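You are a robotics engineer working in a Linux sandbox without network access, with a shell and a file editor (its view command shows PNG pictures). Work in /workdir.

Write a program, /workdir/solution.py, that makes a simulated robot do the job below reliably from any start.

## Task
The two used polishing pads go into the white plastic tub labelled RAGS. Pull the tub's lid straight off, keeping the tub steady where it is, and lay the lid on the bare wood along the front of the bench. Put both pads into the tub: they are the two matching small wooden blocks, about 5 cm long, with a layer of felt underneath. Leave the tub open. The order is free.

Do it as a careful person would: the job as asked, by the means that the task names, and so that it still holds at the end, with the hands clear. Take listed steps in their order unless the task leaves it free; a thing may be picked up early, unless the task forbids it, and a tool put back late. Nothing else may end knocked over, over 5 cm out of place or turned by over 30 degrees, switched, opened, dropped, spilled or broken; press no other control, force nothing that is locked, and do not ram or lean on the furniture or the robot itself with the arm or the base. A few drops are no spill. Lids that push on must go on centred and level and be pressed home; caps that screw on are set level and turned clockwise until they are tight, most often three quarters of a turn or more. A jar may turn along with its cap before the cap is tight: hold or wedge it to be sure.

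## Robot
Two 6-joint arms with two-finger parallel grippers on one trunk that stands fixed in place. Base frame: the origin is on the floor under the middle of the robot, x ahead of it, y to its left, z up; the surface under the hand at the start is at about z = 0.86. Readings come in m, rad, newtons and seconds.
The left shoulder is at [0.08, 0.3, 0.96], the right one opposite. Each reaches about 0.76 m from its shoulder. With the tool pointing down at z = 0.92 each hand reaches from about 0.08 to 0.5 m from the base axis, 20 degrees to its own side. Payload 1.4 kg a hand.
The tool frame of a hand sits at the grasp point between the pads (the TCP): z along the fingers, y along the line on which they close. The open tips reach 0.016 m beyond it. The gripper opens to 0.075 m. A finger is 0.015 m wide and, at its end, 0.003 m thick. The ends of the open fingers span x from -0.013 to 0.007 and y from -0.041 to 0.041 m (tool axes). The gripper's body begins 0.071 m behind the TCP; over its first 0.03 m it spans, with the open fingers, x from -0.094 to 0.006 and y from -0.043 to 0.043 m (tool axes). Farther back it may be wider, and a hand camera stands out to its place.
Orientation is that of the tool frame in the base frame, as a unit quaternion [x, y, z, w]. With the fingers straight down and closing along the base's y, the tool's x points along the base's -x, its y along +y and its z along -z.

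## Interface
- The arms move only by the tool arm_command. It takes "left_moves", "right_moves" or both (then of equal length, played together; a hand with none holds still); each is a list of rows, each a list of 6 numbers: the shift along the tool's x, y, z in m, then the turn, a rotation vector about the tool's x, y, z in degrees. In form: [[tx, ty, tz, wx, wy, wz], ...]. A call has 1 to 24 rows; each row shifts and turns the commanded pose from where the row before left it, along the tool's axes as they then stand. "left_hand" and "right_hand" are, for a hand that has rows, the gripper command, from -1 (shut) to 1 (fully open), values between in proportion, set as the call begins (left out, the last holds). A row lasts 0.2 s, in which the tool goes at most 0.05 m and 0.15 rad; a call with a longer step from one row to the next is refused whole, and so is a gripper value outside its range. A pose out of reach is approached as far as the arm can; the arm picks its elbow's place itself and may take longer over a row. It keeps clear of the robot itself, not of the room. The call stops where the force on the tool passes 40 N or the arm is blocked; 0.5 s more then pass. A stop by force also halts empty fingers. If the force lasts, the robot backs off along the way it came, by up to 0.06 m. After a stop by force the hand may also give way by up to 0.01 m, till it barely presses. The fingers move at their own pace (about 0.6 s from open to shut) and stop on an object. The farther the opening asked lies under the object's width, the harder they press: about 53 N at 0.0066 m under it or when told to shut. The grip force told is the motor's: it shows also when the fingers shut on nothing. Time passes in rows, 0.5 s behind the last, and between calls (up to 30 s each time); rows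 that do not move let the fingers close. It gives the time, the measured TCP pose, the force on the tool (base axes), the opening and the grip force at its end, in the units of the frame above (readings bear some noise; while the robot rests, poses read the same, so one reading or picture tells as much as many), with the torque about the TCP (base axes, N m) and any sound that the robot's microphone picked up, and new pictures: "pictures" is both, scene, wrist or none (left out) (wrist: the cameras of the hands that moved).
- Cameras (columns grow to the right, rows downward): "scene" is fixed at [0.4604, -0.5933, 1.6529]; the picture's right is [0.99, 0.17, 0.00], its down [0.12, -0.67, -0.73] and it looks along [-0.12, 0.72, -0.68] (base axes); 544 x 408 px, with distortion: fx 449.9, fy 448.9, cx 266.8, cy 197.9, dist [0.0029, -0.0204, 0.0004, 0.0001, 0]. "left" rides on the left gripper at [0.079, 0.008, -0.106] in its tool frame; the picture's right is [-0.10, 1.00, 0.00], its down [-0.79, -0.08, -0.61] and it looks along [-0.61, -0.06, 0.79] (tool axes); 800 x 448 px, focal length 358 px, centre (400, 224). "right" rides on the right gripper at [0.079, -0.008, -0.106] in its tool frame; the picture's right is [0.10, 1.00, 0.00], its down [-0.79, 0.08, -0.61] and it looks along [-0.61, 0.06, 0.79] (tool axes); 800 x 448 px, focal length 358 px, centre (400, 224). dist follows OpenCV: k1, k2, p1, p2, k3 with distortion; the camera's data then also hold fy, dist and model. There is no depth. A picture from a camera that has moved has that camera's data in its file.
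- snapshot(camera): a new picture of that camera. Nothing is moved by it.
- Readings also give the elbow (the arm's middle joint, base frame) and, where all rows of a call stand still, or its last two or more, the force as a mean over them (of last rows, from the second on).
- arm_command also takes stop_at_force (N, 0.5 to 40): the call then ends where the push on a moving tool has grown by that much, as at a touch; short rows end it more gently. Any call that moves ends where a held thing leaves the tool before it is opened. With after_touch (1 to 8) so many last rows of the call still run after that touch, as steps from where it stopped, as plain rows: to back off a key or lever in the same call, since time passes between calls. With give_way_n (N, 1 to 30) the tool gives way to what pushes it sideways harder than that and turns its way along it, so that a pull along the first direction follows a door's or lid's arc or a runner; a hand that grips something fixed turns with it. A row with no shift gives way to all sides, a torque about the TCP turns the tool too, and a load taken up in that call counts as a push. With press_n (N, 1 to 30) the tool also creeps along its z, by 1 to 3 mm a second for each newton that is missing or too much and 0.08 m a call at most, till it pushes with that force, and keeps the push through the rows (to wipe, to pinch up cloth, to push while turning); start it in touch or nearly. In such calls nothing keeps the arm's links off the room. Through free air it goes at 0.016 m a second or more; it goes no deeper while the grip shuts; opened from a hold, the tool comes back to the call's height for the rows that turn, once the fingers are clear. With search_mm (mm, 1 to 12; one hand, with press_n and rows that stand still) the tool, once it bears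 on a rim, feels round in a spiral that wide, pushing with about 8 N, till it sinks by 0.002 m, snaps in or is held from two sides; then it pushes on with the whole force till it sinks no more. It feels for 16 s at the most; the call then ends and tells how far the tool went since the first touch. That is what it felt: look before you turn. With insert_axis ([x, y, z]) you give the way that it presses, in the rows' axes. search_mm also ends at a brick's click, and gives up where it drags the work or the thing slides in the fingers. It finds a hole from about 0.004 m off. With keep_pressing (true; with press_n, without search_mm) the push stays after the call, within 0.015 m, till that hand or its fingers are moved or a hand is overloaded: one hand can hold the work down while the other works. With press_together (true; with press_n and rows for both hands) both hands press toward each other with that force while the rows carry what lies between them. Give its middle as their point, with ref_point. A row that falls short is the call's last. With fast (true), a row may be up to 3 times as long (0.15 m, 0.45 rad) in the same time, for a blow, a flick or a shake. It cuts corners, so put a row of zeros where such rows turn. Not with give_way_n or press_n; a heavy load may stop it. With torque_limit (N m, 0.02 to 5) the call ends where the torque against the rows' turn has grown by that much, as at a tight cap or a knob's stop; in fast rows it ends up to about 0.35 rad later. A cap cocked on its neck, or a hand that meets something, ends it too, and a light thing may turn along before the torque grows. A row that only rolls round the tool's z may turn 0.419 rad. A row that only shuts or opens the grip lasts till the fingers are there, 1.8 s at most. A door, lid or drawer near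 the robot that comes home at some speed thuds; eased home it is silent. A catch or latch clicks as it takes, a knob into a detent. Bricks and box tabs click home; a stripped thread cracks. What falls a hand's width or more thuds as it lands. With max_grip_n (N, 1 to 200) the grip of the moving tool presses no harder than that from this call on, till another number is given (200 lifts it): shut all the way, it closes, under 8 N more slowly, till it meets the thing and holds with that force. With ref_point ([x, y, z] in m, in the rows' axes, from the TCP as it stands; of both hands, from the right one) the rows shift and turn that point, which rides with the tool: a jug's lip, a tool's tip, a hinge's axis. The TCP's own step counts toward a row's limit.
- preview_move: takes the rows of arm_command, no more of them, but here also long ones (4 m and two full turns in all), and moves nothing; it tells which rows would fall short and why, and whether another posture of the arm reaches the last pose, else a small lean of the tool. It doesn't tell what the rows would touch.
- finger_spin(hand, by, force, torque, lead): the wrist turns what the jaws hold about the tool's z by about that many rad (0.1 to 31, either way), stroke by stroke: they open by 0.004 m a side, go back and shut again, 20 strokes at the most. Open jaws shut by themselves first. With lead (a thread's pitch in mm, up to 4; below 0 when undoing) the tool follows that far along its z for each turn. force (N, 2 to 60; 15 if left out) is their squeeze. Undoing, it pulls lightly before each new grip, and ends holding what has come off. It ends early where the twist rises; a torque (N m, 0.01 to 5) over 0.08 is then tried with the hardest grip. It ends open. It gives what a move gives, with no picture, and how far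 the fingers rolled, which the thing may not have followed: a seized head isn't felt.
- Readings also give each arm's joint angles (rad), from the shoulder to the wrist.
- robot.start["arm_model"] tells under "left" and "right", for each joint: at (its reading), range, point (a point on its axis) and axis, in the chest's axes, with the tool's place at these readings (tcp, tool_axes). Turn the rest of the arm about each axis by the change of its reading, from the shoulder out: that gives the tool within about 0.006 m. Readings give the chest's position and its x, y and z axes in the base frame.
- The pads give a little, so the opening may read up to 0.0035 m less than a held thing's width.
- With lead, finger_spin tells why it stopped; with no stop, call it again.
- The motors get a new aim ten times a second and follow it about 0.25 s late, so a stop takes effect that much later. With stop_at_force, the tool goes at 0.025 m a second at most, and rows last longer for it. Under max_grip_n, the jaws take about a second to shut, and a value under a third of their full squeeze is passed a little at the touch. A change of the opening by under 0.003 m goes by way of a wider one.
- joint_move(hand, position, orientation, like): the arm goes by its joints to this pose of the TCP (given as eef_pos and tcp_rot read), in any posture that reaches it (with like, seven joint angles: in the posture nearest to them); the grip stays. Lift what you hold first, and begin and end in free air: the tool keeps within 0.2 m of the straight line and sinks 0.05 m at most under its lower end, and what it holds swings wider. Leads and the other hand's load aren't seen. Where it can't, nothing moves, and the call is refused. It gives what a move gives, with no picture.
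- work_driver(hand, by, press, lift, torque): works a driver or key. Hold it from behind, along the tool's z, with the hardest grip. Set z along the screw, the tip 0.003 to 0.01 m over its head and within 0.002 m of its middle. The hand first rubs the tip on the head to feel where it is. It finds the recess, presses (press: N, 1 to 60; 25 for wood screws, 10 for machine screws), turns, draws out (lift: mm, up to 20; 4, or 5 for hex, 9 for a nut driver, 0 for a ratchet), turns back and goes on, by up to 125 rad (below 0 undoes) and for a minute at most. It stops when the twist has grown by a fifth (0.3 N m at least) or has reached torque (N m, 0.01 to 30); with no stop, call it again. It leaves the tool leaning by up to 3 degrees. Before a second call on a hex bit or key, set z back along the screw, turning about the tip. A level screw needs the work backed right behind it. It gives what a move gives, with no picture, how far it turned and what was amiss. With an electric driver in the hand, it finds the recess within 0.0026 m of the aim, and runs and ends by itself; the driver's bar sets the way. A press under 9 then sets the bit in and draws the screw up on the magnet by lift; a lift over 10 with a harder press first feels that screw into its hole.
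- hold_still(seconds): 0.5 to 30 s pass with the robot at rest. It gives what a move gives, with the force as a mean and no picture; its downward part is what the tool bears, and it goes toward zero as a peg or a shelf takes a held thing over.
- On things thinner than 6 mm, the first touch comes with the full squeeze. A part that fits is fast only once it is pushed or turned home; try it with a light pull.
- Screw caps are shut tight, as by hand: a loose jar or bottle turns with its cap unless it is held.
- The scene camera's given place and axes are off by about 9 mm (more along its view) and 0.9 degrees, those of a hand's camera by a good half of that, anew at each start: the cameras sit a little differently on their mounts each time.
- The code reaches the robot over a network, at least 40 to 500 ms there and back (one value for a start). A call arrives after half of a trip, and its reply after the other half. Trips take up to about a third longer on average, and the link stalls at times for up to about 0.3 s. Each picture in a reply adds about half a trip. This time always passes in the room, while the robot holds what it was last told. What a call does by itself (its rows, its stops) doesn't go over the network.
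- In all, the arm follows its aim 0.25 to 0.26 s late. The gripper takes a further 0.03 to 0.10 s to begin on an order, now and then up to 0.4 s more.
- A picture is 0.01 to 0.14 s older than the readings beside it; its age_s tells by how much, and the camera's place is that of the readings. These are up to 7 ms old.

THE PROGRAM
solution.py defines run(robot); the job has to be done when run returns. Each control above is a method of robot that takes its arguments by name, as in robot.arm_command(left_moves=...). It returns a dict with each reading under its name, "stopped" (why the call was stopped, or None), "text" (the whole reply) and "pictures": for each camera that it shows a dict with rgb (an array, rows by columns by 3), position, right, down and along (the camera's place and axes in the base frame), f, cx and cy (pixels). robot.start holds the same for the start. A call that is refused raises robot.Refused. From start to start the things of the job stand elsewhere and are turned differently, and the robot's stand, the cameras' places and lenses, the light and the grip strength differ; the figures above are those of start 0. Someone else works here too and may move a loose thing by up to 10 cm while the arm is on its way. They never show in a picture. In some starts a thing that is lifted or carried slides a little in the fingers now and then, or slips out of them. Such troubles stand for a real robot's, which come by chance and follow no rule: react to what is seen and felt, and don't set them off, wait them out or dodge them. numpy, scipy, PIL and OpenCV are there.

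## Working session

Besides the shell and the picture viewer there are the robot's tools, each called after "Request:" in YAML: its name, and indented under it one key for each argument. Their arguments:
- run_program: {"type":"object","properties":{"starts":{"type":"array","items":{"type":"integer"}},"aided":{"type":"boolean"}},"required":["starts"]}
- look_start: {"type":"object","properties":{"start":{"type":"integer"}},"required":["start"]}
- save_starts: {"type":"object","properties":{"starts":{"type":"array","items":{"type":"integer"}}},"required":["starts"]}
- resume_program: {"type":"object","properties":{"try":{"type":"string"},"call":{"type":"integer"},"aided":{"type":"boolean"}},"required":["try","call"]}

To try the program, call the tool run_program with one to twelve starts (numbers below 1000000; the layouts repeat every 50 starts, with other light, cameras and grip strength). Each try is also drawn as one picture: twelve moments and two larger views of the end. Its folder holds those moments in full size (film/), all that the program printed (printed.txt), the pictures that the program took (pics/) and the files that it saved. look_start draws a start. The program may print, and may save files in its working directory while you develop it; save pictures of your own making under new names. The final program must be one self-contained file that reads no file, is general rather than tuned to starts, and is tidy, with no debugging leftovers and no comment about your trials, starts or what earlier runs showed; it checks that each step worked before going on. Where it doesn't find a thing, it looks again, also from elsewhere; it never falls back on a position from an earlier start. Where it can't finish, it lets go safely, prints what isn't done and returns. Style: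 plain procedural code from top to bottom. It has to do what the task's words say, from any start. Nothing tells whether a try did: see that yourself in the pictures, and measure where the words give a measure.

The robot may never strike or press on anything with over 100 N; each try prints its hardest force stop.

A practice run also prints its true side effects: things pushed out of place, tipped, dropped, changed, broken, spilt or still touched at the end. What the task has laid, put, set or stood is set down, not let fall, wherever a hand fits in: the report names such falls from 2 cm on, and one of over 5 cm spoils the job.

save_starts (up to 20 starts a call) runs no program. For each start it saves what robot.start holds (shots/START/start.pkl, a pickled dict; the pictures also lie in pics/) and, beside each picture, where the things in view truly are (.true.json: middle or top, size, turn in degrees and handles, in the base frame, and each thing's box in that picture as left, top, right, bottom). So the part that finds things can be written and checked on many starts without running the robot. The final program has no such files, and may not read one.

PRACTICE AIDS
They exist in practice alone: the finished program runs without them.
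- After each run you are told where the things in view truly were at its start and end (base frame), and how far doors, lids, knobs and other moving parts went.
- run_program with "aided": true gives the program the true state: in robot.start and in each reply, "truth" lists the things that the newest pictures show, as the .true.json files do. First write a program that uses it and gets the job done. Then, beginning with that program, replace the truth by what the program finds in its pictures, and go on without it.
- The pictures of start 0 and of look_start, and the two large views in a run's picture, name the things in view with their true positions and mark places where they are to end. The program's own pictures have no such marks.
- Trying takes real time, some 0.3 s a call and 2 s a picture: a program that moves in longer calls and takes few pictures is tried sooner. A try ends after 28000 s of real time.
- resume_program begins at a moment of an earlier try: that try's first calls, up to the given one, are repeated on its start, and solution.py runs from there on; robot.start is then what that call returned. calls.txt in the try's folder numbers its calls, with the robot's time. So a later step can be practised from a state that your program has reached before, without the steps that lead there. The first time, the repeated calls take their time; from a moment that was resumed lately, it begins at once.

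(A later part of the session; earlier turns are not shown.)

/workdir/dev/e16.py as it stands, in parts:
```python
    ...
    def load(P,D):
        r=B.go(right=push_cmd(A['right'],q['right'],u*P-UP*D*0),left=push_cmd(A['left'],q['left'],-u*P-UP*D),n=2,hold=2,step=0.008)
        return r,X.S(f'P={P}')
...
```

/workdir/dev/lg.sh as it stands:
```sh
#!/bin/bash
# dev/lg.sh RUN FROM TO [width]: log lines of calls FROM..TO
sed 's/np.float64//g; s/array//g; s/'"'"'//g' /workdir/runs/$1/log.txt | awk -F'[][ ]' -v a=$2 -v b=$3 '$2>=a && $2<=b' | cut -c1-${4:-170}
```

```bash
cd /workdir; cat src/f_job.py; cat dev/z_log.py dev/ed.py
```

```text
# ---------------------------------------------------------------- the lid


def take_hold(s, hand, name, width, open_to):
    """Shut the fingers on a thing of that width; on anything else, or nothing, they open again."""
    set_grip(s, hand, 0)
    if abs(opening_of(s, hand) + 0.001 - width) > 0.003 + 0.06 * width:
        set_grip(s, hand, open_to)
        raise Setback(f"the {hand} hand did not get hold of the {name}")
    s.held = SimpleNamespace(hand=hand, name=name, width=width, taken_at=true_pose(s, hand))


def check_hold(s):
    """Make sure that the held thing is still between the fingers."""
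    held = s.held
    if opening_of(s, held.hand) < 0.0026:
        s.held, s.load[held.hand] = None, ()
        raise Setback(f"the {held.name} has slipped out of the {held.hand} hand")


def let_go(s, opening):
    hand, s.held = s.held.hand, None
    s.load[hand] = ()
    set_grip(s, hand, opening)


def brace_tub(s, plan):
    """Bring both hands up to opposite walls and let their cameras measure where they stand."""
    for hand, hold in plan.holds.items():
        forget_error(s, hand)
        travel(s, hand, *off_wall(s, hold, STAND_OFF), rest=2, openings={hand: BRACE_OPENING})
    edges = open_tub_edges if s.lid_loose else shut_tub_edges
    offset = sight_tub(s, SIDE, edges, 0.054)
    if length(offset) > 0.045:
        raise Setback("the tub has been moved")
    s.scene_shift = s.scene_shift + offset
    for view in s.views:
        view.camera = view.camera[0] + offset, view.camera[1]
    s.strip += offset[0]
    s.pads = [pad + offset for pad in s.pads]
    settle(s, {hand: off_wall(s, hold, 0.06) for hand, hold in plan.holds.items()}, tries=2)
    sight_tub(s, SIDE, edges, 0.018)


def squeeze(s, plan, rests, force):
    """Press the tub between the hands, and a little down onto the bench; both must stay where they are."""
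    press(s, rests, {plan.hand: force * plan.inward, OTHER[plan.hand]: -force * (plan.inward + 0.25 * UP)})
    if max(length(tool_pose(s, hand)[0] - arm_pose(hand, q)[0]) for hand, q in rests.items()) > 0.012:
        raise Setback("the fingers are sliding on the tub's walls")


def feel_wall(s, hand, face):
    """Correct where a hand is taken to be by the wall that its fingertips touch."""
    inward, half = wall(s, face)
    tips = place(*true_pose(s, hand), finger_points(opening_of(s, hand))[:4])
    shift, twist = s.error[hand]
    s.error[hand] = shift - (half + ((tips - on_bench(s.tub)) @ inward).max()) * inward, twist


def loosen_lid(s, plan):
    """Steady the tub between the hands and spread one pair of fingers under the brim till the lid pops.

    These fingers point a little upward, so that the lower one holds the wall down while the upper one lifts.
    """
    holds = plan.holds
    for force, pitch in PRISING_TRIES:
        holds = {**holds, plan.hand: repitched(holds[plan.hand], pitch)}
        for distance, tries, near in ((0.009, 3, 0.0015), (0, 2, 0.0025)):
            settle(s, {hand: off_wall(s, hold, distance) for hand, hold in holds.items()}, tries=tries, near=near)
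        rests = {hand: posture(s, hand) for hand in SIDE}
        try:
            squeeze(s, plan, rests, 4)
            if not s.lid_loose:
                squeeze(s, plan, rests, force)
            for opening in (0.011, 0.015, 0.02):
                if not s.lid_loose:
                    set_grip(s, plan.hand, opening, rest=1)
            squeeze(s, plan, rests, 2)
            for hand, hold in holds.items():
                feel_wall(s, hand, hold.face)
        finally:
            press(s, rests, {hand: np.zeros(3) for hand in SIDE})
        if s.lid_loose:
            return
        shift_hand(s, plan.hand, -0.008 * plan.inward, rest=0)
        set_grip(s, plan.hand, BRACE_OPENING, rest=1)
    raise Setback("the lid has not come loose")


def push_lid_back(s, plan):
    """Slide a lid that lies askew on the tub toward the hand that is to take it, till its far edge is flush."""
    hand = OTHER[plan.hand]
    for distance, height in ((0.035, 0.003), (0.012, 0.003), (-0.002, 0.003), (0.01, 0.003), (0.002, -0.02)):
        settle(s, {hand: off_wall(s, plan.holds[hand]._replace(height=RIM + height), distance)}, tries=2)


def pinch_lid(s, plan, approach):
    """Fork the level fingers round the lid's brim, by these distances from the wall, and shut them."""
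    hand = plan.hand
    hold = repitched(plan.holds[hand], 0)._replace(height=RIM + LID_THICKNESS / 2)
    glide(s, {hand: as_read(s, hand, *off_wall(s, hold, approach[0]))}, openings={hand: FORK_OPENING})
    for distance in approach[1:]:
        settle(s, {hand: off_wall(s, hold, distance)}, tries=2)
    take_hold(s, hand, "lid", LID_THICKNESS, FORK_OPENING)
    s.load[hand] = lid_spheres(s.tub - s.lid_drawn * plan.inward, *true_pose(s, hand))
    s.lid_grip = spin(2, -s.tub[2] - hold.face * np.pi / 2) @ hold.R, hold.face, hold.shift


def lift_lid(s, hand, height):
    """Pull the pinched lid straight up; it goes back down if the tub comes with it."""
    p, R = true_pose(s, hand)
    if s.lid_loose:
        settle(s, {hand: (p + height * UP, R)}, tries=2, near=0.007)
        check_hold(s)
        s.lid_loose = bool(s.lid_drawn) or not tub_came_along(s, hand)
    if not s.lid_loose:
        settle(s, {hand: (p, R)}, tries=2)
        let_go(s, FORK_OPENING)
        raise Setback("the lid has snapped shut again")


def draw_lid(s, plan):
    """Rest the lifted lid on the rim, nearer to the hand, so that more of it can be taken between the fingers."""
    p, R = s.held.taken_at
    s.lid_drawn = LID_DRAW
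    shift_hand(s, plan.hand, -LID_DRAW * plan.inward, rest=0)
    settle(s, {plan.hand: (p - LID_DRAW * plan.inward + 0.001 * UP, R)}, tries=2)
    let_go(s, FORK_OPENING)


def lay_lid(s):
    """Carry the lid to the bare wood, set its far edge down, lower its near edge and slip the finger out."""
    hand = s.held.hand
    park(s, OTHER[hand])
    level, face, shift = s.lid_grip
    spot = plan_lay(s, hand, level, face, shift)
    far_down, near_down, finger_out = lay_poses(spot, level, LID_HALF[face % 2], shift)
    forget_error(s, hand)
    travel(s, hand, far_down[0] + 0.035 * UP, far_down[1], step=0.025)
    check_hold(s)
    s.lid_off = True
    settle(s, {hand: (far_down[0] - 0.005 * UP, far_down[1])}, tries=1)
    let_go(s, FORK_OPENING)
    for p, R in (near_down, finger_out, (finger_out[0] - 0.05 * finger_out[1][:, 2], finger_out[1])):
        glide(s, {hand: as_read(s, hand, p, R)}, 0.008)


def take_off_lid(s):
    """Loosen the lid, or go on with one that has fallen back onto the tub; lift it and lay it down."""
    plan = s.brace = s.brace if s.lid_loose else plan_brace(s)
    brace_tub(s, plan)
    if s.lid_loose:
        push_lid_back(s, plan)
        pinch_lid(s, plan, (0.05, 0.04, 0.015, 0.004 if s.lid_drawn else -0.003))
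    else:
        s.spent.append(plan.hand)
        s.lid_drawn = 0
        loosen_lid(s, plan)
        shift_hand(s, plan.hand, -0.02 * plan.inward, 0.007, rest=0)
        pinch_lid(s, plan, (0.02, 0.01, -0.0015))
    if not s.lid_drawn:
        lift_lid(s, plan.hand, 0.025)
        draw_lid(s, plan)
        pinch_lid(s, plan, (0.02, 0.0045))
    lift_lid(s, plan.hand, 0.04)
    lay_lid(s)


# ---------------------------------------------------------------- the pads


def pick_pad(s, pad):
    """Take a pad with the hand that can best bring it to the tub."""
    grasps = [plan_grasp(s, hand, pad) for hand in SIDE]
    grasp = min(grasps, key=lambda g: g.cost + plan_release(s, g.hand, g.load, g.width).cost)
    hand = grasp.hand
    park(s, OTHER[hand])
    s.misses.append(pad)
    forget_error(s, hand)
    for _ in range(3):
        travel(s, hand, *pad_view_pose(s, pad, grasp), rest=2, openings={hand: FULL_OPENING})
        expected, earlier = pad, grasp
        pad = sight_pad(s, hand, pad, 0.07)
        grasp = plan_grasp(s, hand, pad)
        if length((pad - expected)[:2]) < 0.045 and length(turn_vector(grasp.R.T @ earlier.R)) < 0.5:
            break
    settle(s, {hand: (grasp.p - 0.05 * grasp.R[:, 2], grasp.R)}, 0.015, tries=2, near=0.005)
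    pad = sight_pad(s, hand, pad, 0)
    grasp = plan_grasp(s, hand, pad, grasp)
    s.pads = other_pads(s, pad)
    settle(s, {hand: (grasp.p - 0.035 * grasp.R[:, 2], grasp.R)}, tries=1, near=0.003)
    settle(s, {hand: (grasp.p, grasp.R)}, tries=2, near=0.003)
    take_hold(s, hand, "pad", grasp.width, FULL_OPENING)
    s.load[hand] = grasp.load
    s.misses.pop()
    shift_hand(s, hand, 0.01 * UP - 0.045 * grasp.R[:, 2], 0.015)
    check_hold(s)


def stow_pad(s):
    """Lower the held pad into the tub as far as the hand fits, and let go."""
    hand, width = s.held.hand, s.held.width
    forget_error(s, hand)
    release = plan_release(s, hand, s.load[hand], width)
    travel(s, hand, *tub_view_pose(s, hand, release.azimuth), rest=2)
    check_hold(s)
    sight_tub(s, [hand], open_tub_edges, 0.036)
    release = plan_release(s, hand, s.load[hand], width)
    travel(s, hand, release.above, release.R, step=0.02)
    settle(s, {hand: (release.above, release.R)}, tries=2, near=0.003)
    check_hold(s)
    settle(s, {hand: (release.p, release.R)}, tries=1)
    check_hold(s)
    miss = true_pose(s, hand)[0] - release.p
    if length(miss[:2]) > 0.012 or miss[2] > 0.015:
        raise Setback("the pad did not get into the tub's mouth")
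    s.stowed += 1
    let_go(s, width + 0.012)
    glide(s, {hand: as_read(s, hand, release.above, release.R)}, 0.015)


# ---------------------------------------------------------------- the job


def wake(robot):
    """The state of the job as it begins."""
    s = SimpleNamespace(robot=robot, reading=robot.start, lid_loose=False, scene_shift=np.zeros(3), views=[],
                        strip=None, tub=None, tub_edges=None, lid=None, pads=[], held=None, lid_grip=None, brace=None, lid_drawn=0,
                        lid_off=False, stowed=0, spent=[], misses=[], adrift=set())
    s.aim = {hand: tool_pose(s, hand) for hand in SIDE}
    s.error = {hand: (np.zeros(3), np.eye(3)) for hand in SIDE}
    s.sag = {hand: np.zeros(6) for hand in SIDE}
    s.load = {hand: () for hand in SIDE}
    s.mount = {hand: find_mount(s, hand) for hand in SIDE}
    return s


def work_on(s):
    """Look at how things stand and do the next part of the job; tells whether there was one."""
    if s.held:
        set_grip(s, s.held.hand, 0)
        check_hold(s)
    look_for_tub(s)
    if s.held:
        (lay_lid if s.held.name == "lid" else stow_pad)(s)
        return True
    look_over_bench(s)
    if not s.lid_off:
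        take_off_lid(s)
    elif s.pads and s.stowed < 2:
        pick_pad(s, s.pads[0])
        stow_pad(s)
    else:
        return False
    return True


def put_back(s):
    """Set the held thing down where it was taken, or failing that leave it low over the bench."""
    hand, (p, R) = s.held.hand, s.held.taken_at
    with suppress(Setback):
        back_off(s, hand)
        travel(s, hand, p + 0.04 * UP, R, step=0.02)
        glide(s, {hand: as_read(s, hand, p + 0.003 * UP, R)})
    let_go(s, s.held.width + 0.02)


def run(robot):
    s = wake(robot)
    find_tub(s, take_view(s, "scene"))
    with suppress(Setback):
        glide(s, {hand: (s.aim[hand][0] + 0.025 * UP, s.aim[hand][1]) for hand in SIDE}, rest=0)
    troubles = []
    for _ in range(14):
        try:
            if not work_on(s):
                break
        except Setback as trouble:
            print(f"Setback: {trouble}.")
            troubles.append(str(trouble))
            if troubles.count(str(trouble)) > 3:
                break
    if s.held:
        with suppress(Setback):
            put_back(s)
    for hand in SIDE:
        with suppress(Setback):
            park(s, hand)
    if not s.lid_off:
        print("Not done: the lid is still on the tub.")
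    elif s.lid is None:
        print("Not done for certain: the lid is off, but it has not been seen lying on the bare wood.")
    if s.stowed < 2:
        print(f"Not done: {2 - s.stowed} of the two pads did not get into the tub.")


# ======== development add-on
import pickle, time, traceback
from PIL import Image
np.set_printoptions(precision=3, suppress=True, linewidth=200)
D = SimpleNamespace(n=0, calls=0, truth={}, s=None, depth=0, t=0)
def log(*a):
    with open("log.txt", "a") as f: print(f"[{D.calls} t={D.t:.0f}]", *a, file=f)
def _truth(r):
    for t in r.get("truth") or []: D.truth[t["name"]] = t
def T(name):
    t = D.truth.get(name)
    return None if t is None else np.r_[t["centre"][:2], np.radians(t["yaw"])]
def things():
    return " ".join(f"{k[-7:]}:{D.truth[k]['centre']}y{D.truth[k]['yaw']:.0f}t{D.truth[k]['tilt']}" for k in ("white tub", "white tub lid", "felt oil pad", "felt wax pad") if k in D.truth)
class Proxy:
    def __init__(self, robot): self.r = robot; self.start = robot.start; self.Refused = robot.Refused; _truth(robot.start)
    def snapshot(self, camera):
        r = self.r.snapshot(camera=camera); D.calls += 1; _truth(r); D.pic = r["pictures"][camera]; D.snap = {k: v for k, v in r.items() if k != "pictures"}; return r
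    def arm_command(self, **kw):
        r = self.r.arm_command(**kw); D.calls += 1; D.t = r["t"]
        if "out of reach" in r["text"]: log("   !", [l for l in r["text"].splitlines() if "out of reach" in l])
        if r["stopped"] or r.get("heard"): log("   !", r["stopped"], r.get("heard"))
        return r
    def joint_move(self, **kw):
        r = self.r.joint_move(**kw); D.calls += 1; D.t = r["t"]; log("  rebase", kw["hand"], r["stopped"]); return r
    def __getattr__(self, k): return getattr(self.r, k)
def state(s):
    return {k: v for k, v in vars(s).items() if k not in ("robot", "scene", "reading", "views", "tub_edges", "brace")} | {"reading": {k: v for k, v in s.reading.items() if k != "pictures"}}
_take_view = take_view
def take_view(s, camera, target=None):
    v = _take_view(s, camera, target); D.n += 1
    pickle.dump(dict(pic=D.pic, camera=camera, target=target, s=state(s), truth=dict(D.truth), snap=D.snap, stage=D.stage), open(f"v{D.n:02d}.pkl", "wb"))
    D.view = v
    return v
_sight = sight
def sight(s, hand, view, edges, guesses, *a, **k):
    t0 = time.process_time(); score, rel = _sight(s, hand, view, edges, guesses, *a, **k)
    here = seen_place(s, hand, rel); M = rel[1] @ tool_pose(s, hand)[1].T
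    names = ["felt oil pad", "felt wax pad"] if edges is pad_edges else ["white tub"]
    tr = min([T(n) for n in names if T(n) is not None] or [here], key=lambda t: length((t - here)[:2]))
    log(f"  v{D.n:02d} sight {hand} {edges.__name__} score {score:.2f} h {rel[0][2]:.3f} at {here} vs truth {((here - tr)[:2] * 1000).round()} {np.degrees(wrap(here[2] - tr[2], np.pi)):.0f}deg dz {(rel[0][2] + BENCH - tool_pose(s, hand)[0][2]) * 1000:.1f} tilt {np.degrees(np.arccos(M[2, 2])):.1f} ({time.process_time() - t0:.1f}s)")
    im = D.pic["rgb"].copy(); m = view.hidden > 0; im[m] = (im[m] * 0.7 + [0, 0, 50]).astype(np.uint8)
    cam = rel[0] + rel[1] @ s.mount[hand][0], rel[1] @ s.mount[hand][1]
    for u in project(view, edges(cam[0])[0], cam): cv2.circle(im, tuple(int(round(v)) for v in np.clip(u, -999, 9999)), 1, (0, 255, 0), -1)
    Image.fromarray(im).save(f"v{D.n:02d}.png")
    return score, rel
D.stage = ""
def traced(name, look):
    f = globals()[name]
    def g(s, *a, **k):
        log(name, *[x for x in a if isinstance(x, (str, float))]); D.stage = name
        pickle.dump((state(s), [x for x in a if isinstance(x, np.ndarray)]), open(f"s{D.calls}_{name}.pkl", "wb"))
        try:
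            return f(s, *a, **k)
        except Setback as e:
            log("  SETBACK in", name, e); raise
        finally:
            if look and AIDED: s.robot.snapshot(camera="scene"); log("  after", name, things(), "w", [round(opening_of(s, h), 4) for h in SIDE])
    globals()[name] = g
for _n, _l in (("look_for_tub", 0), ("look_over_bench", 0), ("brace_tub", 1), ("loosen_lid", 1), ("push_lid_back", 1), ("pinch_lid", 1), ("lift_lid", 1), ("draw_lid", 1), ("lay_lid", 1), ("pick_pad", 1), ("stow_pad", 1)):
    if _n in globals(): traced(_n, _l)
_plan_brace = plan_brace
def plan_brace(s):
    P = _plan_brace(s)
    log("  plan", f"{P.cost:.2f}", P.hand, {h: (round(np.degrees(wrap(s.tub[2] + f * np.pi / 2))), "skew", round(np.degrees(np.arcsin(np.cross(wall(s, f)[0], R[:, 2])[2]))), "pitch", float(round(-R[2, 2], 2)), "roll", round(R[2, 1]), "shift", float(round(sh, 3)), "half", float(wall(s, f)[1])) for h, (f, R, sh, _) in P.holds.items()})
    return P
_press = press
def press(s, rests, forces, *a, **k):
    _press(s, rests, forces, *a, **k)
    log("  press", {h: ((tool_pose(s, h)[0] + tool_pose(s, h)[1] @ TIP - arm_pose(h, rests[h])[0] - arm_pose(h, rests[h])[1] @ TIP) * 1000).round(1) for h in rests}, {h: np.round(s.reading[h + "_wrist_force"]) for h in rests})
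_set_grip = set_grip
def set_grip(s, hand, opening, *a, **k):
    _set_grip(s, hand, opening, *a, **k)
    log("  grip", hand, round(opening, 3), "->", opening_of(s, hand), s.reading[hand + "_grip_force"], "true tcp", true_pose(s, hand)[0].round(4))
_plan_lay = plan_lay
def plan_lay(s, *a):
    spot = _plan_lay(s, *a); log("  lay at", spot, "strip", round(s.strip, 3)); return spot
_find_pads = find_pads
def find_pads(s, view, places, least):
    D.fits = None; pads = _find_pads(s, view, places, least)
    tr = [T(n) for n in ("felt oil pad", "felt wax pad") if T(n) is not None]
    def err(p):
        e = min([np.r_[(p - t)[:2] * 1000, np.degrees(wrap(p[2] - t[2], np.pi))].round() for t in tr] or [np.full(3, 999)], key=lambda e: length(e[:2]))
        return e if length(e[:2]) < 45 else f"FALSE{p.round(2)}"
    log(f"  v{D.n:02d} pads {len(pads)}:", *[f"{a:.2f}{err(b)}" for a, b in (D.fits or [])[:4]])
    return pads
_search = search
def search(view, edges, *a, **k):
    D.fits = _search(view, edges, *a, **k)
    if edges is not pad_edges and D.fits: log(f"  v{D.n:02d} search", edges.__name__, [round(float(a), 2) for a, b in D.fits[:3]], D.fits[0][1])
    return D.fits
_play = play
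def play(s, paths, rest=1, openings=None):
    before = {h: (arm_angles(h, *s.aim[h]), posture(s, h)) for h in SIDE}
    _play(s, paths, rest, openings)
    with open("moves.txt", "a") as f:
        for h in SIDE:
            print(D.calls, D.stage or "-", h, len(paths[h][0]) if h in paths else 0, rest, *np.r_[before[h][0], before[h][1], arm_angles(h, *s.aim[h]), posture(s, h)].round(5), file=f)
_settle = settle
def settle(s, goals, *a, **k):
    n = D.calls; _settle(s, goals, *a, **k)
    log("  settle", D.calls - n, {h: ((true_pose(s, h)[0] - g[0]) * 1000).round() for h, g in goals.items()})
_plan_grasp = plan_grasp
def plan_grasp(s, hand, *a):
    g = _plan_grasp(s, hand, *a); log("  grasp", hand, f"cost {g.cost:.2f} az {g.azimuth:.2f} pitch {g.pitch:.2f} w {g.width}"); return g
_plan_release = plan_release
def plan_release(s, hand, *a):
    g = _plan_release(s, hand, *a); log("  release", hand, f"cost {g.cost:.2f} depth {g.above[2] - g.p[2] - 0.055:.3f} pitch {-np.arcsin(g.R[2, 2]):.2f}"); return g
_run = run
def run(robot):
    global AIDED
    AIDED = "truth" in robot.start
    try:
        _run(Proxy(robot))
    except Exception:
        log(traceback.format_exc()); print("CRASH", traceback.format_exc()[-400:])
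    log("end", things())
def sub(t, a, b, n=1):
    assert a in t, a
    return t.replace(a, b) if n == 0 else t.replace(a, b, n)
def cut(t, first, last, new):
    a = t.index(first); b = t.index(last, a) if last else len(t)
    return t[:a] + new + t[b:]
```

```bash
cd /workdir; dev/lg.sh 045_start0 18 38 230; echo; dev/lg.sh 045_start1 33 50 230; echo; dev/lg.sh 045_start5 0 10 250
```

```text
[19 t=37]   settle 2 {right: ([ 0., -0.,  1.]), left: ([-0., -0., -0.])}
[21 t=40]   settle 2 {right: ([ 1., -1.,  0.]), left: ([ 0.,  2., -2.])}
[22 t=41]   press {left: ([-0.1, -0.4, -0.5]), right: ([-0.8,  0.7,  0.4])} {left: ([0., 5., 1.]), right: ([-4., -7.,  1.])}
[23 t=43]   press {left: ([-0.3, -1. , -0.6]), right: ([-1.7,  1.3,  0.4])} {left: ([1., 6., 1.]), right: ([ 0., -6.,  0.])}
[24 t=44]    ! None pop
[24 t=44]   grip right 0.011 -> 0.0109 0.1 true tcp [0.542 0.091 1.002]
[25 t=46]   press {left: ([ 0.4,  0.1, -0.3]), right: ([-0.9,  0.1,  2.5])} {left: ([1., 1., 0.]), right: ([-0., -2.,  1.])}
[26 t=48]   press {left: ([ 0.8,  1.3, -0.2]), right: ([-0.4, -0.9,  1.9])} {left: ([-1.,  1.,  1.]), right: ([ 2.,  0., -1.])}
[27 t=48]   after loosen_lid ite tub:[0.525, 0.173, 0.935]y-88t0 tub lid:[0.525, 0.173, 1.014]y-88t0 oil pad:[0.523, -0.16, 0.874]y135t0 wax pad:[0.426, -0.061, 0.874]y110t0 w [0.0038, 0.0112]
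[28 t=50]    ! None snap
[28 t=50] pinch_lid
[31 t=54]   settle 2 {right: ([ 1., -2.,  4.])}
[33 t=56]   settle 2 {right: ([ 1., -1.,  2.])}
[34 t=58]   grip right 0 -> 0.0058 53.2 true tcp [0.544 0.092 1.014]
[35 t=58]   after pinch_lid ite tub:[0.526, 0.175, 0.935]y-88t0 tub lid:[0.526, 0.175, 1.014]y-88t0 oil pad:[0.523, -0.16, 0.874]y135t0 wax pad:[0.426, -0.061, 0.874]y110t0 w [0.0038, 0.0058]
[35 t=58] lift_lid right 0.025
[35 t=58]   settle 0 {right: ([0., 0., 0.])}
[36 t=60]   grip right 0.026 -> 0.0256 0.0 true tcp [0.545 0.093 1.015]
[36 t=60]   SETBACK in lift_lid the lid has snapped shut again
[37 t=60]   after lift_lid ite tub:[0.526, 0.175, 0.935]y-88t0 tub lid:[0.526, 0.175, 1.014]y-88t0 oil pad:[0.523, -0.16, 0.874]y135t0 wax pad:[0.426, -0.061, 0.874]y110t0 w [0.0038, 0.0256]
[37 t=60] look_for_tub

[34 t=64]   settle 2 {left: ([-1.,  0.,  1.]), right: ([ 1., -0.,  4.])}
[35 t=66]   press {left: ([-0.2, -0.5,  0.5]), right: ([-1.5,  1.4, -2.4])} {left: ([-1.,  2.,  1.]), right: ([-0., -4.,  1.])}
[36 t=68]   press {left: ([-0.6, -1.9,  0.3]), right: ([-3.3,  3.8, -2. ])} {left: ([-4.,  8.,  0.]), right: ([ 7., -8.,  0.])}
[37 t=70]    ! None pop
[37 t=70]   grip left 0.011 -> 0.0112 0.0 true tcp [0.494 0.144 1.002]
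[38 t=72]   press {left: ([-0.7, -0.2,  2.7]), right: ([-1.3,  0.6, -2.2])} {left: ([-1.,  2., -0.]), right: ([-0., -2.,  1.])}
[39 t=74]   press {left: ([0.1, 0.9, 1.7]), right: ([-0. , -0.8, -2.2])} {left: ([ 1.,  1., -1.]), right: ([4., 1., 0.])}
[40 t=74]   after loosen_lid ite tub:[0.504, 0.07, 0.935]y-152t0 tub lid:[0.505, 0.069, 1.014]y-152t0 oil pad:[0.55, -0.181, 0.874]y-114t0 wax pad:[0.471, -0.132, 0.874]y111t0 w [0.0115, 0.0045]
[41 t=75]    ! None snap
[41 t=75] pinch_lid
[44 t=80]   settle 2 {left: ([1., 1., 1.])}
[46 t=82]   settle 2 {left: ([-0., -0., -2.])}
[47 t=84]   grip left 0 -> 0.0055 58.9 true tcp [0.497 0.144 1.019]
[48 t=84]   after pinch_lid ite tub:[0.507, 0.07, 0.937]y-153t2 tub lid:[0.506, 0.068, 1.016]y-153t2 oil pad:[0.55, -0.181, 0.874]y-114t0 wax pad:[0.471, -0.132, 0.874]y111t0 w [0.0055, 0.0045]
[48 t=84] lift_lid left 0.025
[48 t=84]   settle 0 {left: ([0., 0., 0.])}
[49 t=86]   grip left 0.026 -> 0.0255 0.0 true tcp [0.497 0.143 1.02 ]
[49 t=86]   SETBACK in lift_lid the lid has snapped shut again
[50 t=86]   after lift_lid ite tub:[0.508, 0.069, 0.935]y-153t0 tub lid:[0.508, 0.069, 1.014]y-153t0 oil pad:[0.55, -0.181, 0.874]y-114t0 wax pad:[0.471, -0.132, 0.874]y111t0 w [0.0255, 0.0045]
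[50 t=86] look_for_tub

[1 t=0]   v01 search shut_tub_edges [0.52, 0.32, 0.26] [0.488 0.103 1.659]
[2 t=2] look_for_tub
[5 t=8]   v02 search shut_tub_edges [0.51, 0.32, 0.3] [0.487 0.103 1.661]
[5 t=8] look_over_bench
[7 t=13]   v03 sight right shut_tub_edges score 0.56 h 0.220 at [0.488 0.12  1.609] vs truth [14.  1.] -2deg dz 1.0 tilt 7.7 (0.8s)
[7 t=13]   v03 pads 2: 0.48[ 14. -22.  -0.] 0.43[ 12. -17.  -2.] 0.23FALSE[ 0.54 -0.01  1.42] 0.22[ 14. -21.  57.]
[7 t=13]   plan 0.38 right {right: (95, skew, -10, pitch, -0.06, roll, 1, shift, 0.0, half, 0.064), left: (-85, skew, 30, pitch, -0.0, roll, -1, shift, -0.0, half, 0.064)}
[7 t=13] brace_tub
[9 t=21]    ! [right hand out of reach, approached as far as the arm can: row 1 (row 1: joint 4 at its end (1 is at the shoulder); short by 0.012 m and 0.035 rad)]
[9 t=21]   SETBACK in brace_tub a pose was out of reach
[10 t=21]   after brace_tub ite tub:[0.474, 0.119, 0.935]y94t0 tub lid:[0.474, 0.119, 1.014]y94t0 oil pad:[0.468, -0.272, 0.874]y-156t0 wax pad:[0.38, -0.024, 0.874]y99t0 w [0.075, 0.0032]
[10 t=21] look_for_tub
```

```bash
cd /workdir; cat src/c_vision.py
```

```text
# ---------------------------------------------------------------- pictures

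YELLOW, WARM, BRIGHT = range(3)


def camera_pose(picture):
    axes = np.column_stack([picture["right"], picture["down"], picture["along"]])
    return np.array(picture["position"], float), Rotation.from_matrix(axes).as_matrix()


def project(view, points, camera=None):
    t, R = camera or view.camera
    local = (points - t) @ R
    flat = local[..., :2] / np.maximum(local[..., 2:], 0.01)
    r2 = np.minimum((flat ** 2).sum(-1, keepdims=True), 1.5)
    return flat * (1 + view.lens[0] * r2 + view.lens[1] * r2 ** 2) * view.focal + view.centre


def sample(image, pixels):
    """Bilinear image values at an array of pixel positions."""
    rows = np.asarray(pixels, np.float32).reshape(len(pixels), -1, 2)
    values = cv2.remap(image, rows, None, cv2.INTER_LINEAR, borderMode=cv2.BORDER_REPLICATE)
    return values.reshape(pixels.shape[:-1] + image.shape[2:])


def in_sight(view, pixels):
    """Which pixel positions lie in the picture and aren't covered by the robot."""
    size = np.array(view.hidden.shape[::-1])
    whole = np.clip(pixels, 0, size - 1).astype(int)
    return ((pixels > 2) & (pixels < size - 3)).all(-1) & (view.hidden[whole[..., 1], whole[..., 0]] == 0)


def make_view(picture):
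    """A picture with its camera model, its colour gradients and the maps that tell wood from plastic."""
    rgb = cv2.GaussianBlur(picture["rgb"].astype(np.float32), (0, 0), 0.9)
    red, green, blue = np.moveaxis(np.log(rgb + 5), -1, 0)
    yellow = green - blue
    tone = np.dstack([np.log(rgb + 25), 1.2 * yellow * rgb[..., 1] / (rgb[..., 1] + 12)])
    return SimpleNamespace(
        camera=camera_pose(picture), lens=picture.get("dist", (0, 0)),
        focal=np.array([picture["f"], picture.get("fy", picture["f"])]),
        centre=np.array([picture["cx"], picture["cy"]]),
        gx=cv2.Sobel(tone, cv2.CV_32F, 1, 0) / 8, gy=cv2.Sobel(tone, cv2.CV_32F, 0, 1) / 8,
        colour=np.dstack([yellow, red - blue, green]), hidden=np.zeros(yellow.shape, np.uint8))


def hide_robot(s, view, own_hand, depth):
    """Mark the pixels that are covered by parts of the robot nearer to the camera than depth."""
    t, R = view.camera
    for hand in SIDE:
        centres, radii = arm_spheres(hand, posture(s, hand), opening_of(s, hand), s.load[hand])
        distances = (centres - t) @ R[:, 2]
        pixels = np.clip(project(view, centres), -4000, 4000).astype(np.int32)
        doubt = 0.003 if hand == own_hand else 0.015
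        if hand == own_hand or 0.05 < distances[0] < depth:
            for finger in (pixels[0:FINGER_POINTS:2], pixels[1:FINGER_POINTS:2]):
                hull = cv2.convexHull(finger.copy())
                cv2.fillConvexPoly(view.hidden, hull, 1)
                cv2.polylines(view.hidden, [hull], True, 1, int(2 * doubt * view.focal[0] / distances[0]))
        for pixel, radius, distance in zip(pixels, radii, distances):
            if radius and radius + 0.02 < distance < depth:
                cv2.circle(view.hidden, pixel.tolist(), int((radius + doubt) * view.focal[0] / distance), 1, -1)


def hide_tub(view, tub):
    """Mark the pixels that are covered by the tub."""
    loops = [rounded_loop(LID_HALF + 0.004, 0.022, height)[0] for height in (0, TUB_HEIGHT + LID_THICKNESS)]
    pixels = np.clip(project(view, place(on_bench(tub), spin(2, tub[2]), np.vstack(loops))), -4000, 4000)
    cv2.fillConvexPoly(view.hidden, cv2.convexHull(pixels.astype(np.int32)), 1)


# ---------------------------------------------------------------- outlines of the things


def rounded_loop(half, corner, height, counts=(14, 9, 5)):
    """Points and outward normals round a level rounded rectangle."""
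    points, normals = [], []
    for side in range(4):
        a, b = np.subtract(half, corner)[:: 1 - 2 * (side % 2)]
        arc = heading((np.arange(counts[2]) + 0.5) / counts[2] * np.pi / 2)
        along = 1 - (2 * np.arange(counts[side % 2]) + 1) / counts[side % 2]
        out = np.vstack([arc, np.tile([0, 1, 0], (len(along), 1))])
        core = np.vstack([np.tile([a, b, height], (len(arc), 1)), np.outer(along, [a, 0, 0]) + [0, b, height]])
        points.append((core + corner * out) @ spin(2, side * np.pi / 2).T)
        normals.append(out @ spin(2, side * np.pi / 2).T)
    return np.vstack(points), np.vstack(normals)


def prism_edges(eye, loops, body, heights, counts=(14, 9, 5)):
    """Points and directions of the edges that an upright body shows to the eye.

    Each loop is (half sizes, corner radius, height, whether its far side shows from above).
    """
    edges = []
    for half, corner, height, on_top in loops:
        points, normals = rounded_loop(half, corner, height, counts)
        shows = (((eye - points) * normals).sum(1) > 0.01) | (on_top and eye[2] > height + 0.012)
        edges.append(np.hstack([points, np.cross(UP, normals)])[shows])
    points = rounded_loop(*body, 0, (1, 1, 30))[0]
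    bearing = wrap(np.arctan2(*(points - eye)[:, 1::-1].T) - np.arctan2(-eye[1], -eye[0]))
    for flank in (bearing.argmin(), bearing.argmax()):
        edges.append(np.r_[points[flank], UP] + np.outer(heights, [0, 0, 1, 0, 0, 0]))
    edges = np.vstack(edges)
    return edges[:, :3], edges[:, 3:]


def tub_edges(eye, top):
    foot = [((0.0646, 0.0462), 0.0178, 0.0232, False), ((0.0622, 0.0452), 0.018, 0, False)]
    return prism_edges(eye, top + foot, ((0.0628, 0.0452), 0.012), np.linspace(0.03, 0.142, 20))


def shut_tub_edges(eye):
    return tub_edges(eye, [(LID_HALF, 0.022, TUB_HEIGHT + LID_THICKNESS, True), (LID_HALF, 0.022, TUB_HEIGHT, False)])


def open_tub_edges(eye):
    return tub_edges(eye, [(TUB_HALF, 0.018, TUB_HEIGHT, True), (TUB_HALF - 0.003, 0.015, TUB_HEIGHT, True)])


def lid_edges(eye):
    return prism_edges(eye, [(LID_HALF, 0.022, LID_THICKNESS, True)], (LID_HALF, 0.022), [0.003])


def pad_edges(eye):
    half = PAD_SIZE[:2] / 2
    loops = [(half - 0.001, 0.003, PAD_SIZE[2] - 0.001, True), (half, 0.002, 0.005, False), (half, 0.002, 0, False)]
    return prism_edges(eye, loops, (half, 0.003), np.linspace(0.007, 0.024, 5), (9, 6, 1))


def finger_edges(opening):
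    corners = np.array([[-0.0306, 0, -0.021], [-0.0165, 0, 0.0011], [-0.0042, 0, 0.0148], [0.0076, 0, 0.0157],
                        [0.0079, 0.0021, 0.0129], [0.0079, 0.0068, -0.0132], [0.0079, 0.016, -0.0355]])
    points, directions = [], []
    for side in (-1, 1):
        outline = (corners + [0, opening / 2, 0]) * [1, side, 1]
        for a, b, count in zip(outline, outline[1:], (8, 6, 4, 2, 7, 8)):
            points.append(a + np.outer((np.arange(count) + 0.5) / count, b - a))
            directions.append(np.tile((b - a) / length(b - a), (count, 1)))
    return np.vstack(points), np.vstack(directions)


# ---------------------------------------------------------------- fitting outlines to pictures


def nudged(camera, step):
    return camera[0] + step[3:], turn(step[:3]) @ camera[1]


def edge_pixels(view, points, directions, camera):
    """Where edges fall in the picture, and their normals there."""
    pixels = project(view, points, camera)
    along = project(view, points + 0.001 * directions, camera) - pixels
    return pixels, along[..., ::-1] * [-1, 1] / (length(along)[..., None] + 1e-9)


def edge_strength(gx, gy, nx, ny):
    """From 0 to 1: how clear an edge the gradients show across the normal."""
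    across = np.maximum(length(gx * nx + gy * ny) - length(gx * ny - gy * nx), 0)
    return across / (across + 0.04)


def edge_profiles(view, pixels, normals, reach):
    offsets = np.arange(-reach, reach + 0.1, 0.5)
    line = pixels[:, None] + offsets[:, None] * normals[:, None]
    return offsets, edge_strength(sample(view.gx, line), sample(view.gy, line), *normals.T[..., None, None])


def nearest_edges(view, pixels, normals, reach):
    """The offset along each normal to the likeliest edge, and how much it is worth."""
    offsets, strength = edge_profiles(view, pixels, normals, reach + 1)
    before, here, after = strength[:, :-2], strength[:, 1:-1], strength[:, 2:]
    worth = here * (here >= np.maximum(before, after)) * np.exp(-0.5 * (offsets[1:-1] / (0.6 * reach)) ** 2)
    peaks = offsets[1:-1] + 0.25 * np.clip((after - before) / np.maximum(2 * here - before - after, 1e-6), -1, 1)
    best = np.arange(len(pixels)), worth.argmax(1)
    return peaks[best], worth[best]


def edge_jacobian(view, points, normals, camera):
    """How far edges move along their normals as the camera turns and shifts."""
    here = project(view, points, camera)
    return np.column_stack([((project(view, points, nudged(camera, 1e-5 * step)) - here) * normals).sum(1) / 1e-5
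                            for step in np.eye(6)])


def fit_camera(view, edges, camera, step, reaches, doubt):
    """Refine the step that takes a camera, given in a thing's axes, to where the thing's edges fit."""
    stiffness = np.diag(np.repeat(4 / np.square(doubt), 3))
    for reach in reaches:
        trial = nudged(camera, step)
        points, directions = edges(trial[0])
        pixels, normals = edge_pixels(view, points, directions, trial)
        seen = in_sight(view, pixels)
        if seen.sum() < 20:
            return 0.0, step
        offsets, worth = nearest_edges(view, pixels[seen], normals[seen], reach)
        J = edge_jacobian(view, points[seen], normals[seen], trial)
        change = np.zeros(6)
        for _ in range(4):
            weighted = J.T * worth / (1 + ((offsets - J @ change) / (0.35 * reach)) ** 2)
            change = np.linalg.solve(weighted @ J + stiffness, weighted @ offsets - stiffness @ step)
        step = step + change
    return (worth * np.exp(-0.5 * (offsets - J @ change) ** 2)).sum() / (seen.sum() + 8), step


def edge_maps(view, grain):
    """Blurred edge strengths for eight directions; what the robot hides counts as faintly likely."""
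    maps = []
    for angle in np.arange(8) * np.pi / 8:
        strength = edge_strength(view.gx, view.gy, np.float32(np.cos(angle)), np.float32(np.sin(angle)))
        strength = cv2.GaussianBlur(cv2.dilate(strength, np.ones((grain // 2 * 2 + 1,) * 2)), (0, 0), grain / 2)
        maps.append(np.pad(np.where(view.hidden, 0.15, strength)[1:-1, 1:-1], 1, constant_values=0.15))
    return np.array(maps, np.float32)


def edge_votes(maps, pixels, normals):
    """The mean of the edge maps along outlines."""
    layers = np.round(np.arctan2(normals[..., 1], normals[..., 0]) * 8 / np.pi).astype(int) % 8
    pixels = np.clip(pixels + 0.5, 0, np.array(maps.shape[:0:-1]) - 1).astype(int)
    return maps[layers, pixels[..., 1], pixels[..., 0]].mean(-1)


def rough_fits(view, maps, edges, camera, reach, grain, rolls, shifts):
    """Try an outline all round its expected place, rolled and at other distances: (score, step) pairs."""
    points, directions = edges(camera[0])
    gaze = points.mean(0) - camera[0]
    angles = np.arange(-reach / length(gaze), reach / length(gaze), grain / view.focal[0])
    gaze /= length(gaze)
    sideways = np.cross(gaze, camera[1][:, 1])
    pans = np.array([sideways, np.cross(gaze, sideways)]) / length(sideways)
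    grid = np.column_stack(combinations(angles, angles))
    fits = []
    for roll, shift in zip(*combinations(rolls, shifts)):
        step = np.r_[gaze * roll, gaze * shift]
        pixels, normals = edge_pixels(view, points, directions, nudged(camera, step))
        slopes = [(project(view, points, nudged(camera, step + np.r_[0.01 * pan, 0, 0, 0])) - pixels) / 0.01
                  for pan in pans]
        scores = edge_votes(maps, pixels + np.tensordot(grid, slopes, 1), normals)
        fits += [(scores[i], step + np.r_[grid[i] @ pans, 0, 0, 0]) for i in np.argsort(-scores)[:2]]
    return fits


def camera_at(view, thing):
    """The view's camera in the axes of a thing that stands at (x, y, yaw)."""
    R = spin(2, thing[2])
    return (view.camera[0] - on_bench(thing)) @ R, R.T @ view.camera[1]


def standing_place(view, camera, height):
    """The (x, y, yaw) of a thing, from the camera in its axes: where its middle's ray meets that height."""
    R = view.camera[1] @ camera[1].T
    ray = R @ (height * UP - camera[0])
    middle = view.camera[0] + ray * (BENCH + height - view.camera[0][2]) / ray[2]
    return np.r_[middle[:2], np.arctan2(R[1, 0] - R[0, 1], R[0, 0] + R[1, 1])]


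def outline_scores(view, maps, edges, places, yaw):
    """How well the edge maps bear out an outline at each of these places, which lie near each other."""
    points, directions = edges(camera_at(view, [*places.mean(0)[:2], yaw])[0])
    few = slice(None, None, len(points) // 30)
    points = places[:, None] + points[few] @ spin(2, yaw).T
    return edge_votes(maps, *edge_pixels(view, points, directions[few] @ spin(2, yaw).T, view.camera))


def search(view, edges, places, height, count=6):
    """Look for a thing of that height all over these places on the bench: (score, (x, y, yaw)), best first."""
    maps = edge_maps(view, 4)
    distinct = maps - 0.6 * maps.mean(0)
    places = places[in_sight(view, project(view, places + height / 2 * UP))]
    places = places[np.argsort(places[:, 1])]
    if len(places) < 8:
        return []
    yaws = np.radians(np.arange(0, 180, 12))
    scores = np.vstack([np.column_stack([outline_scores(view, distinct, edges, part, yaw) for yaw in yaws])
                        for part in np.array_split(places, 8)])
    found = []
    for _ in range(count):
        i, j = np.unravel_index(scores.argmax(), scores.shape)
        if scores[i, j] < 0:
            break
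        thing = np.r_[places[i, :2], yaws[j]]
        scores[length(places - places[i]) < 0.025] = -1
        fits = []
        for twist in (-0.15, 0, 0.15):
            camera = camera_at(view, thing + [0, 0, twist])
            step = max(rough_fits(view, maps, edges, camera, 0.012, 2, 0, [-0.02, 0, 0.02]), key=lambda fit: fit[0])[1]
            score, step = fit_camera(view, edges, camera, step, (4, 3, 2, 2), (0.06, 0.04))
            fits.append((score, standing_place(view, nudged(camera, step), height / 2)))
        found.append(max(fits, key=lambda fit: fit[0]))
    return sorted(found, key=lambda fit: -fit[0])


def bench_grid(xs, ys):
    return np.column_stack(combinations(xs, ys, BENCH))


def find_strip(view):
    """The x of the middle of the bare wood between the bench's edge and the mat, or None."""
    xs = np.arange(0.2, 0.9, 0.005)
    pixels = project(view, bench_grid(xs, np.arange(-0.6, 0.35, 0.01))).reshape(len(xs), -1, 2)
    seen = in_sight(view, pixels)
    known = seen.sum(1) > 8
    if known.sum() < 40:
        return None
    warm = [np.quantile(row[ok], 0.75) for row, ok in zip(sample(view.colour, pixels)[known, :, WARM], seen[known])]
    warm = np.interp(xs, xs[known], warm)
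    depth = round(STRIP_DEPTH / 0.005) + 2
    best = 0.2, None
    for i in range(6, len(xs) - depth - 6):
        wood, mat, floor = warm[i:i + depth], warm[i + depth + 1:i + depth + 6], warm[i - 6:i - 1]
        contrast = wood.mean() + 0.5 * wood[-5:].mean() - 1.2 * mat.mean() - 0.3 * floor.mean()
        if contrast > best[0]:
            best = contrast, xs[i] + STRIP_DEPTH / 2
    return best[1]


def wood_colour(s, view):
    """The median yellowness, warmth and brightness of the bare wood in a view."""
    pixels = project(view, bench_grid(s.strip + np.linspace(-0.08, 0.08, 9), np.arange(-0.5, 0.4, 0.02)))
    seen = in_sight(view, pixels)
    return np.median(sample(view.colour, pixels)[seen] if seen.any() else view.colour.reshape(-1, 3), axis=0)


def padlike(view, wood, places):
    """Which places show a wooden top and, toward the camera, a wooden side that is darker or yellower."""
    toward = (view.camera[0] - places) * [1, 1, 0]
    toward /= length(toward)[:, None]
    points = places[:, None] + toward[:, None] * np.c_[[0, -0.008, 0.018]] + np.outer([0.027, 0.027, 0.015], UP)
    top, beyond, side = np.moveaxis(sample(view.colour, project(view, points)) - wood, 1, 0)
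    wooden = np.min([top[:, WARM], beyond[:, WARM], side[:, WARM]], 0) > -0.3 * wood[WARM]
    return wooden & (side[:, YELLOW] + 0.5 * (top[:, BRIGHT] - side[:, BRIGHT]) > 0.1)


def find_pads(s, view, places, least):
    """The pads that a view shows at these places on the bench, as (x, y, yaw), the likeliest first."""
    wood = wood_colour(s, view)
    pads = []
    for score, pad in search(view, pad_edges, places[padlike(view, wood, places)], PAD_SIZE[2]):
        on_mat = pad[0] > s.strip + STRIP_DEPTH / 2
        if score > least + 0.1 * on_mat and all(length((pad - other)[:2]) > 0.028 for other in pads):
            pads.append(pad)
    return pads
```

```bash
cd /workdir; for d in runs/0[34]*; do if grep -q "None pop\|None snap" $d/log.txt 2>/dev/null; then echo "$d: $(grep -h "! None.*\(pop\|snap\)" $d/log.txt | sed 's/ *! None//' | tr '\n' ' ') | $(grep -h -A1 "! None.*pop" $d/log.txt | grep -v "! None" | grep -v '^--' | cut -c1-50 | sed 's/.*\] *//' | tr '\n' ';')"; fi; done
```

```text
runs/033_start14: [24 t=41] pop  | grip right 0.02 -> 0.0198 0.1 true tcp;
runs/033_start6: [53 t=80] pop  | grip left 0.011 -> 0.0112 0.1 true tcp;
runs/034_start1: [66 t=113] pop  | grip left 0.015 -> 0.0145 0.0 true tc;
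runs/034_start11: [21 t=35] pop  | press {'left': array([-2.3, -2. ,  0.5;
runs/034_start14: [34 t=54] pop  | grip right 0.02 -> 0.0202 0.0 true tcp;
runs/034_start6: [46 t=72] pop  | grip left 0.02 -> 0.0196 0.2 true tcp ;
runs/034_start8: [33 t=52] pop  | grip left 0.011 -> 0.0112 0.2 true tcp;
runs/037_start6: [38 t=63] pop  | grip left 0.011 -> 0.0106 0.1 true tcp;
runs/038_start10: [25 t=42] pop  | grip right 0.011 -> 0.0113 0.0 true tc;
runs/038_start11: [26 t=42] pop  | grip right 0.015 -> 0.0154 0.1 true tc;
runs/038_start14: [29 t=50] pop [30 t=52] snap  | grip right 0.015 -> 0.0148 0.1 true tc;
runs/038_start15: [24 t=41] pop  | grip right 0.011 -> 0.0112 0.0 true tc;
runs/038_start2: [26 t=49] pop  | grip right 0.011 -> 0.0106 0.0 true tc;
runs/038_start8: [23 t=39] pop  | grip right 0.011 -> 0.0105 0.0 true tc;
runs/041_start14: [28 t=50] pop [30 t=54] snap [41 t=68] pop  | grip right 0.015 -> 0.0148 0.0 true tc;grip right 0.015 -> 0.0148 0.0 true tc;
runs/042_start14: [26 t=43] pop  | grip right 0.02 -> 0.0205 0.0 true tcp;
runs/043_start14: [26 t=44] pop  | grip right 0.015 -> 0.0148 0.1 true tc;
runs/044_start14: [25 t=44] pop  | grip right 0.011 -> 0.0108 0.0 true tc;
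runs/045_start0: [24 t=44] pop [28 t=50] snap [62 t=108] pop  | grip right 0.011 -> 0.0109 0.1 true tc;grip right 0.011 -> 0.0115 0.0 true t;
runs/045_start1: [37 t=70] pop [41 t=75] snap [88 t=161] pop  | grip left 0.011 -> 0.0112 0.0 true tcp;grip right 0.015 -> 0.015 0.1 true tc;
runs/045_start3: [24 t=52] pop  | grip left 0.015 -> 0.0144 0.0 true tcp;
runs/045_start4: [25 t=48] pop  | grip right 0.011 -> 0.0112 0.1 true tc;
runs/045_start7: [26 t=49] pop  | grip right 0.02 -> 0.02 0.0 true tcp [;
```

```bash
cd /workdir; ls runs/045_start0 | head -30; sed -n 22,32p runs/045_start0/calls.txt | cut -c1-400
```

```text
calls.txt
film
film.png
log.txt
moves.txt
pics
printed.txt
s100_look_over_bench.pkl
s102_pick_pad.pkl
s114_stow_pad.pkl
s123_look_for_tub.pkl
s125_look_over_bench.pkl
s127_pick_pad.pkl
s137_stow_pad.pkl
s145_look_for_tub.pkl
s147_look_over_bench.pkl
s17_loosen_lid.pkl
s28_pinch_lid.pkl
s2_look_for_tub.pkl
s35_lift_lid.pkl
s37_look_for_tub.pkl
s42_look_over_bench.pkl
s44_brace_tub.pkl
s54_loosen_lid.pkl
s66_pinch_lid.pkl
s6_look_over_bench.pkl
s72_lift_lid.pkl
s76_draw_lid.pkl
s81_pinch_lid.pkl
s86_lift_lid.pkl
22 41.4 s arm_command
23 43.2 s arm_command
24 44.5 s arm_command
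25 46.3 s arm_command
26 48.2 s arm_command
27 48.3 s snapshot
28 49.7 s arm_command
29 50.9 s arm_command
30 52.6 s arm_command
31 53.9 s arm_command
32 55.3 s arm_command
```

```bash
cd /workdir; for d in runs/03[78]* runs/04*; do if grep -q "None pop\|None snap" $d/log.txt 2>/dev/null; then echo "$d"; grep -h "after loosen_lid\|! None.*snap" $d/log.txt | sed 's/oil pad.* w / w /; s/after loosen_lid ite//' | cut -c1-150; fi; done; python3 - <<'E'
import pickle
d=pickle.load(open('/workdir/runs/045_start0/v05.pkl','rb'))
print(d['truth']['white tub lid']); print(d['truth']['white tub']); print(d['snap']['text'][:1500])
E
```

```text
runs/037_start6
[41 t=66]    tub:[0.551, -0.063, 0.935]y12t0 tub lid:[0.552, -0.063, 1.015]y11t0  w [0.0106, 0.0048]
runs/038_start10
[28 t=45]    tub:[0.527, 0.228, 0.935]y102t0 tub lid:[0.527, 0.228, 1.017]y102t3  w [0.0043, 0.0113]
runs/038_start11
[29 t=46]    tub:[0.48, 0.173, 0.935]y179t0 tub lid:[0.48, 0.173, 1.015]y179t0  w [0.0035, 0.0154]
runs/038_start14
[30 t=52]    ! None snap
[32 t=54]    tub:[0.613, 0.064, 0.935]y-11t0 tub lid:[0.613, 0.064, 1.014]y-11t1  w [0.0036, 0.0148]
runs/038_start15
[27 t=45]    tub:[0.453, -0.002, 0.935]y-32t0 tub lid:[0.453, -0.002, 1.016]y-33t1  w [0.0047, 0.0112]
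runs/038_start2
[29 t=53]    tub:[0.569, 0.067, 0.935]y94t0 tub lid:[0.569, 0.068, 1.016]y94t1  w [0.0041, 0.0106]
runs/038_start8
[26 t=42]    tub:[0.543, 0.139, 0.935]y-141t0 tub lid:[0.543, 0.139, 1.015]y-141t0  w [0.0034, 0.0109]
runs/041_start14
[30 t=54]    ! None snap
[44 t=72]    tub:[0.615, 0.064, 0.935]y-10t0 tub lid:[0.614, 0.064, 1.015]y-10t1  w [0.0036, 0.0151]
runs/042_start14
[29 t=47]    tub:[0.612, 0.064, 0.935]y-11t0 tub lid:[0.612, 0.064, 1.015]y-11t0  w [0.0036, 0.0205]
runs/043_start14
[29 t=48]    tub:[0.611, 0.064, 0.935]y-11t0 tub lid:[0.611, 0.064, 1.015]y-11t0  w [0.0036, 0.0148]
[73 t=129]    tub:[0.614, 0.064, 0.935]y-10t0 tub lid:[0.615, 0.071, 1.014]y-10t0  w [0.0036, 0.004]
[115 t=208]    tub:[0.617, 0.067, 0.935]y-10t0 tub lid:[0.618, 0.075, 1.014]y-9t0  w [0.0036, 0.004]
[157 t=286]    tub:[0.621, 0.069, 0.935]y-9t0 tub lid:[0.622, 0.077, 1.014]y-9t0  w [0.0036, 0.004]
[198 t=366]    tub:[0.623, 0.069, 0.935]y-8t0 tub lid:[0.628, 0.078, 1.014]y-14t0  w [0.0036, 0.004]
runs/044_start14
[28 t=48]    tub:[0.611, 0.063, 0.935]y-10t0 tub lid:[0.611, 0.063, 1.016]y-10t1  w [0.0036, 0.0108]
runs/045_start0
[27 t=48]    tub:[0.525, 0.173, 0.935]y-88t0 tub lid:[0.525, 0.173, 1.014]y-88t0  w [0.0038, 0.0112]
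[28 t=50]    ! None snap
[65 t=112]    tub:[0.527, 0.179, 0.935]y-89t0 tub lid:[0.527, 0.179, 1.015]y-89t1  w [0.0038, 0.0115]
runs/045_start1
[40 t=74]    tub:[0.504, 0.07, 0.935]y-152t0 tub lid:[0.505, 0.069, 1.014]y-152t0  w [0.0115, 0.0045]
[41 t=75]    ! None snap
[91 t=165]    tub:[0.51, 0.069, 0.935]y-153t0 tub lid:[0.51, 0.068, 1.015]y-153t0  w [0.003, 0.015]
runs/045_start3
[27 t=57]    tub:[0.55, 0.023, 0.935]y-73t0 tub lid:[0.55, 0.023, 1.015]y-73t0  w [0.0146, 0.0036]
runs/045_start4
[28 t=52]    tub:[0.533, 0.182, 0.935]y118t0 tub lid:[0.533, 0.182, 1.015]y118t0  w [0.0043, 0.0112]
runs/045_start7
[29 t=52]    tub:[0.546, 0.12, 0.935]y-90t0 tub lid:[0.547, 0.12, 1.016]y-90t1  w [0.0043, 0.02]
{'name': 'white tub lid', 'centre': [0.524, 0.17, 1.014], 'size': [0.136, 0.1, 0.007], 'yaw': -88.0, 'tilt': 0, 'foot_top_z': [1.01, 1.017]}
{'name': 'white tub', 'centre': [0.524, 0.17, 0.935], 'size': [0.128, 0.094, 0.15], 'yaw': -88.0, 'tilt': 0, 'foot_top_z': [0.86, 1.01]}
taken
```

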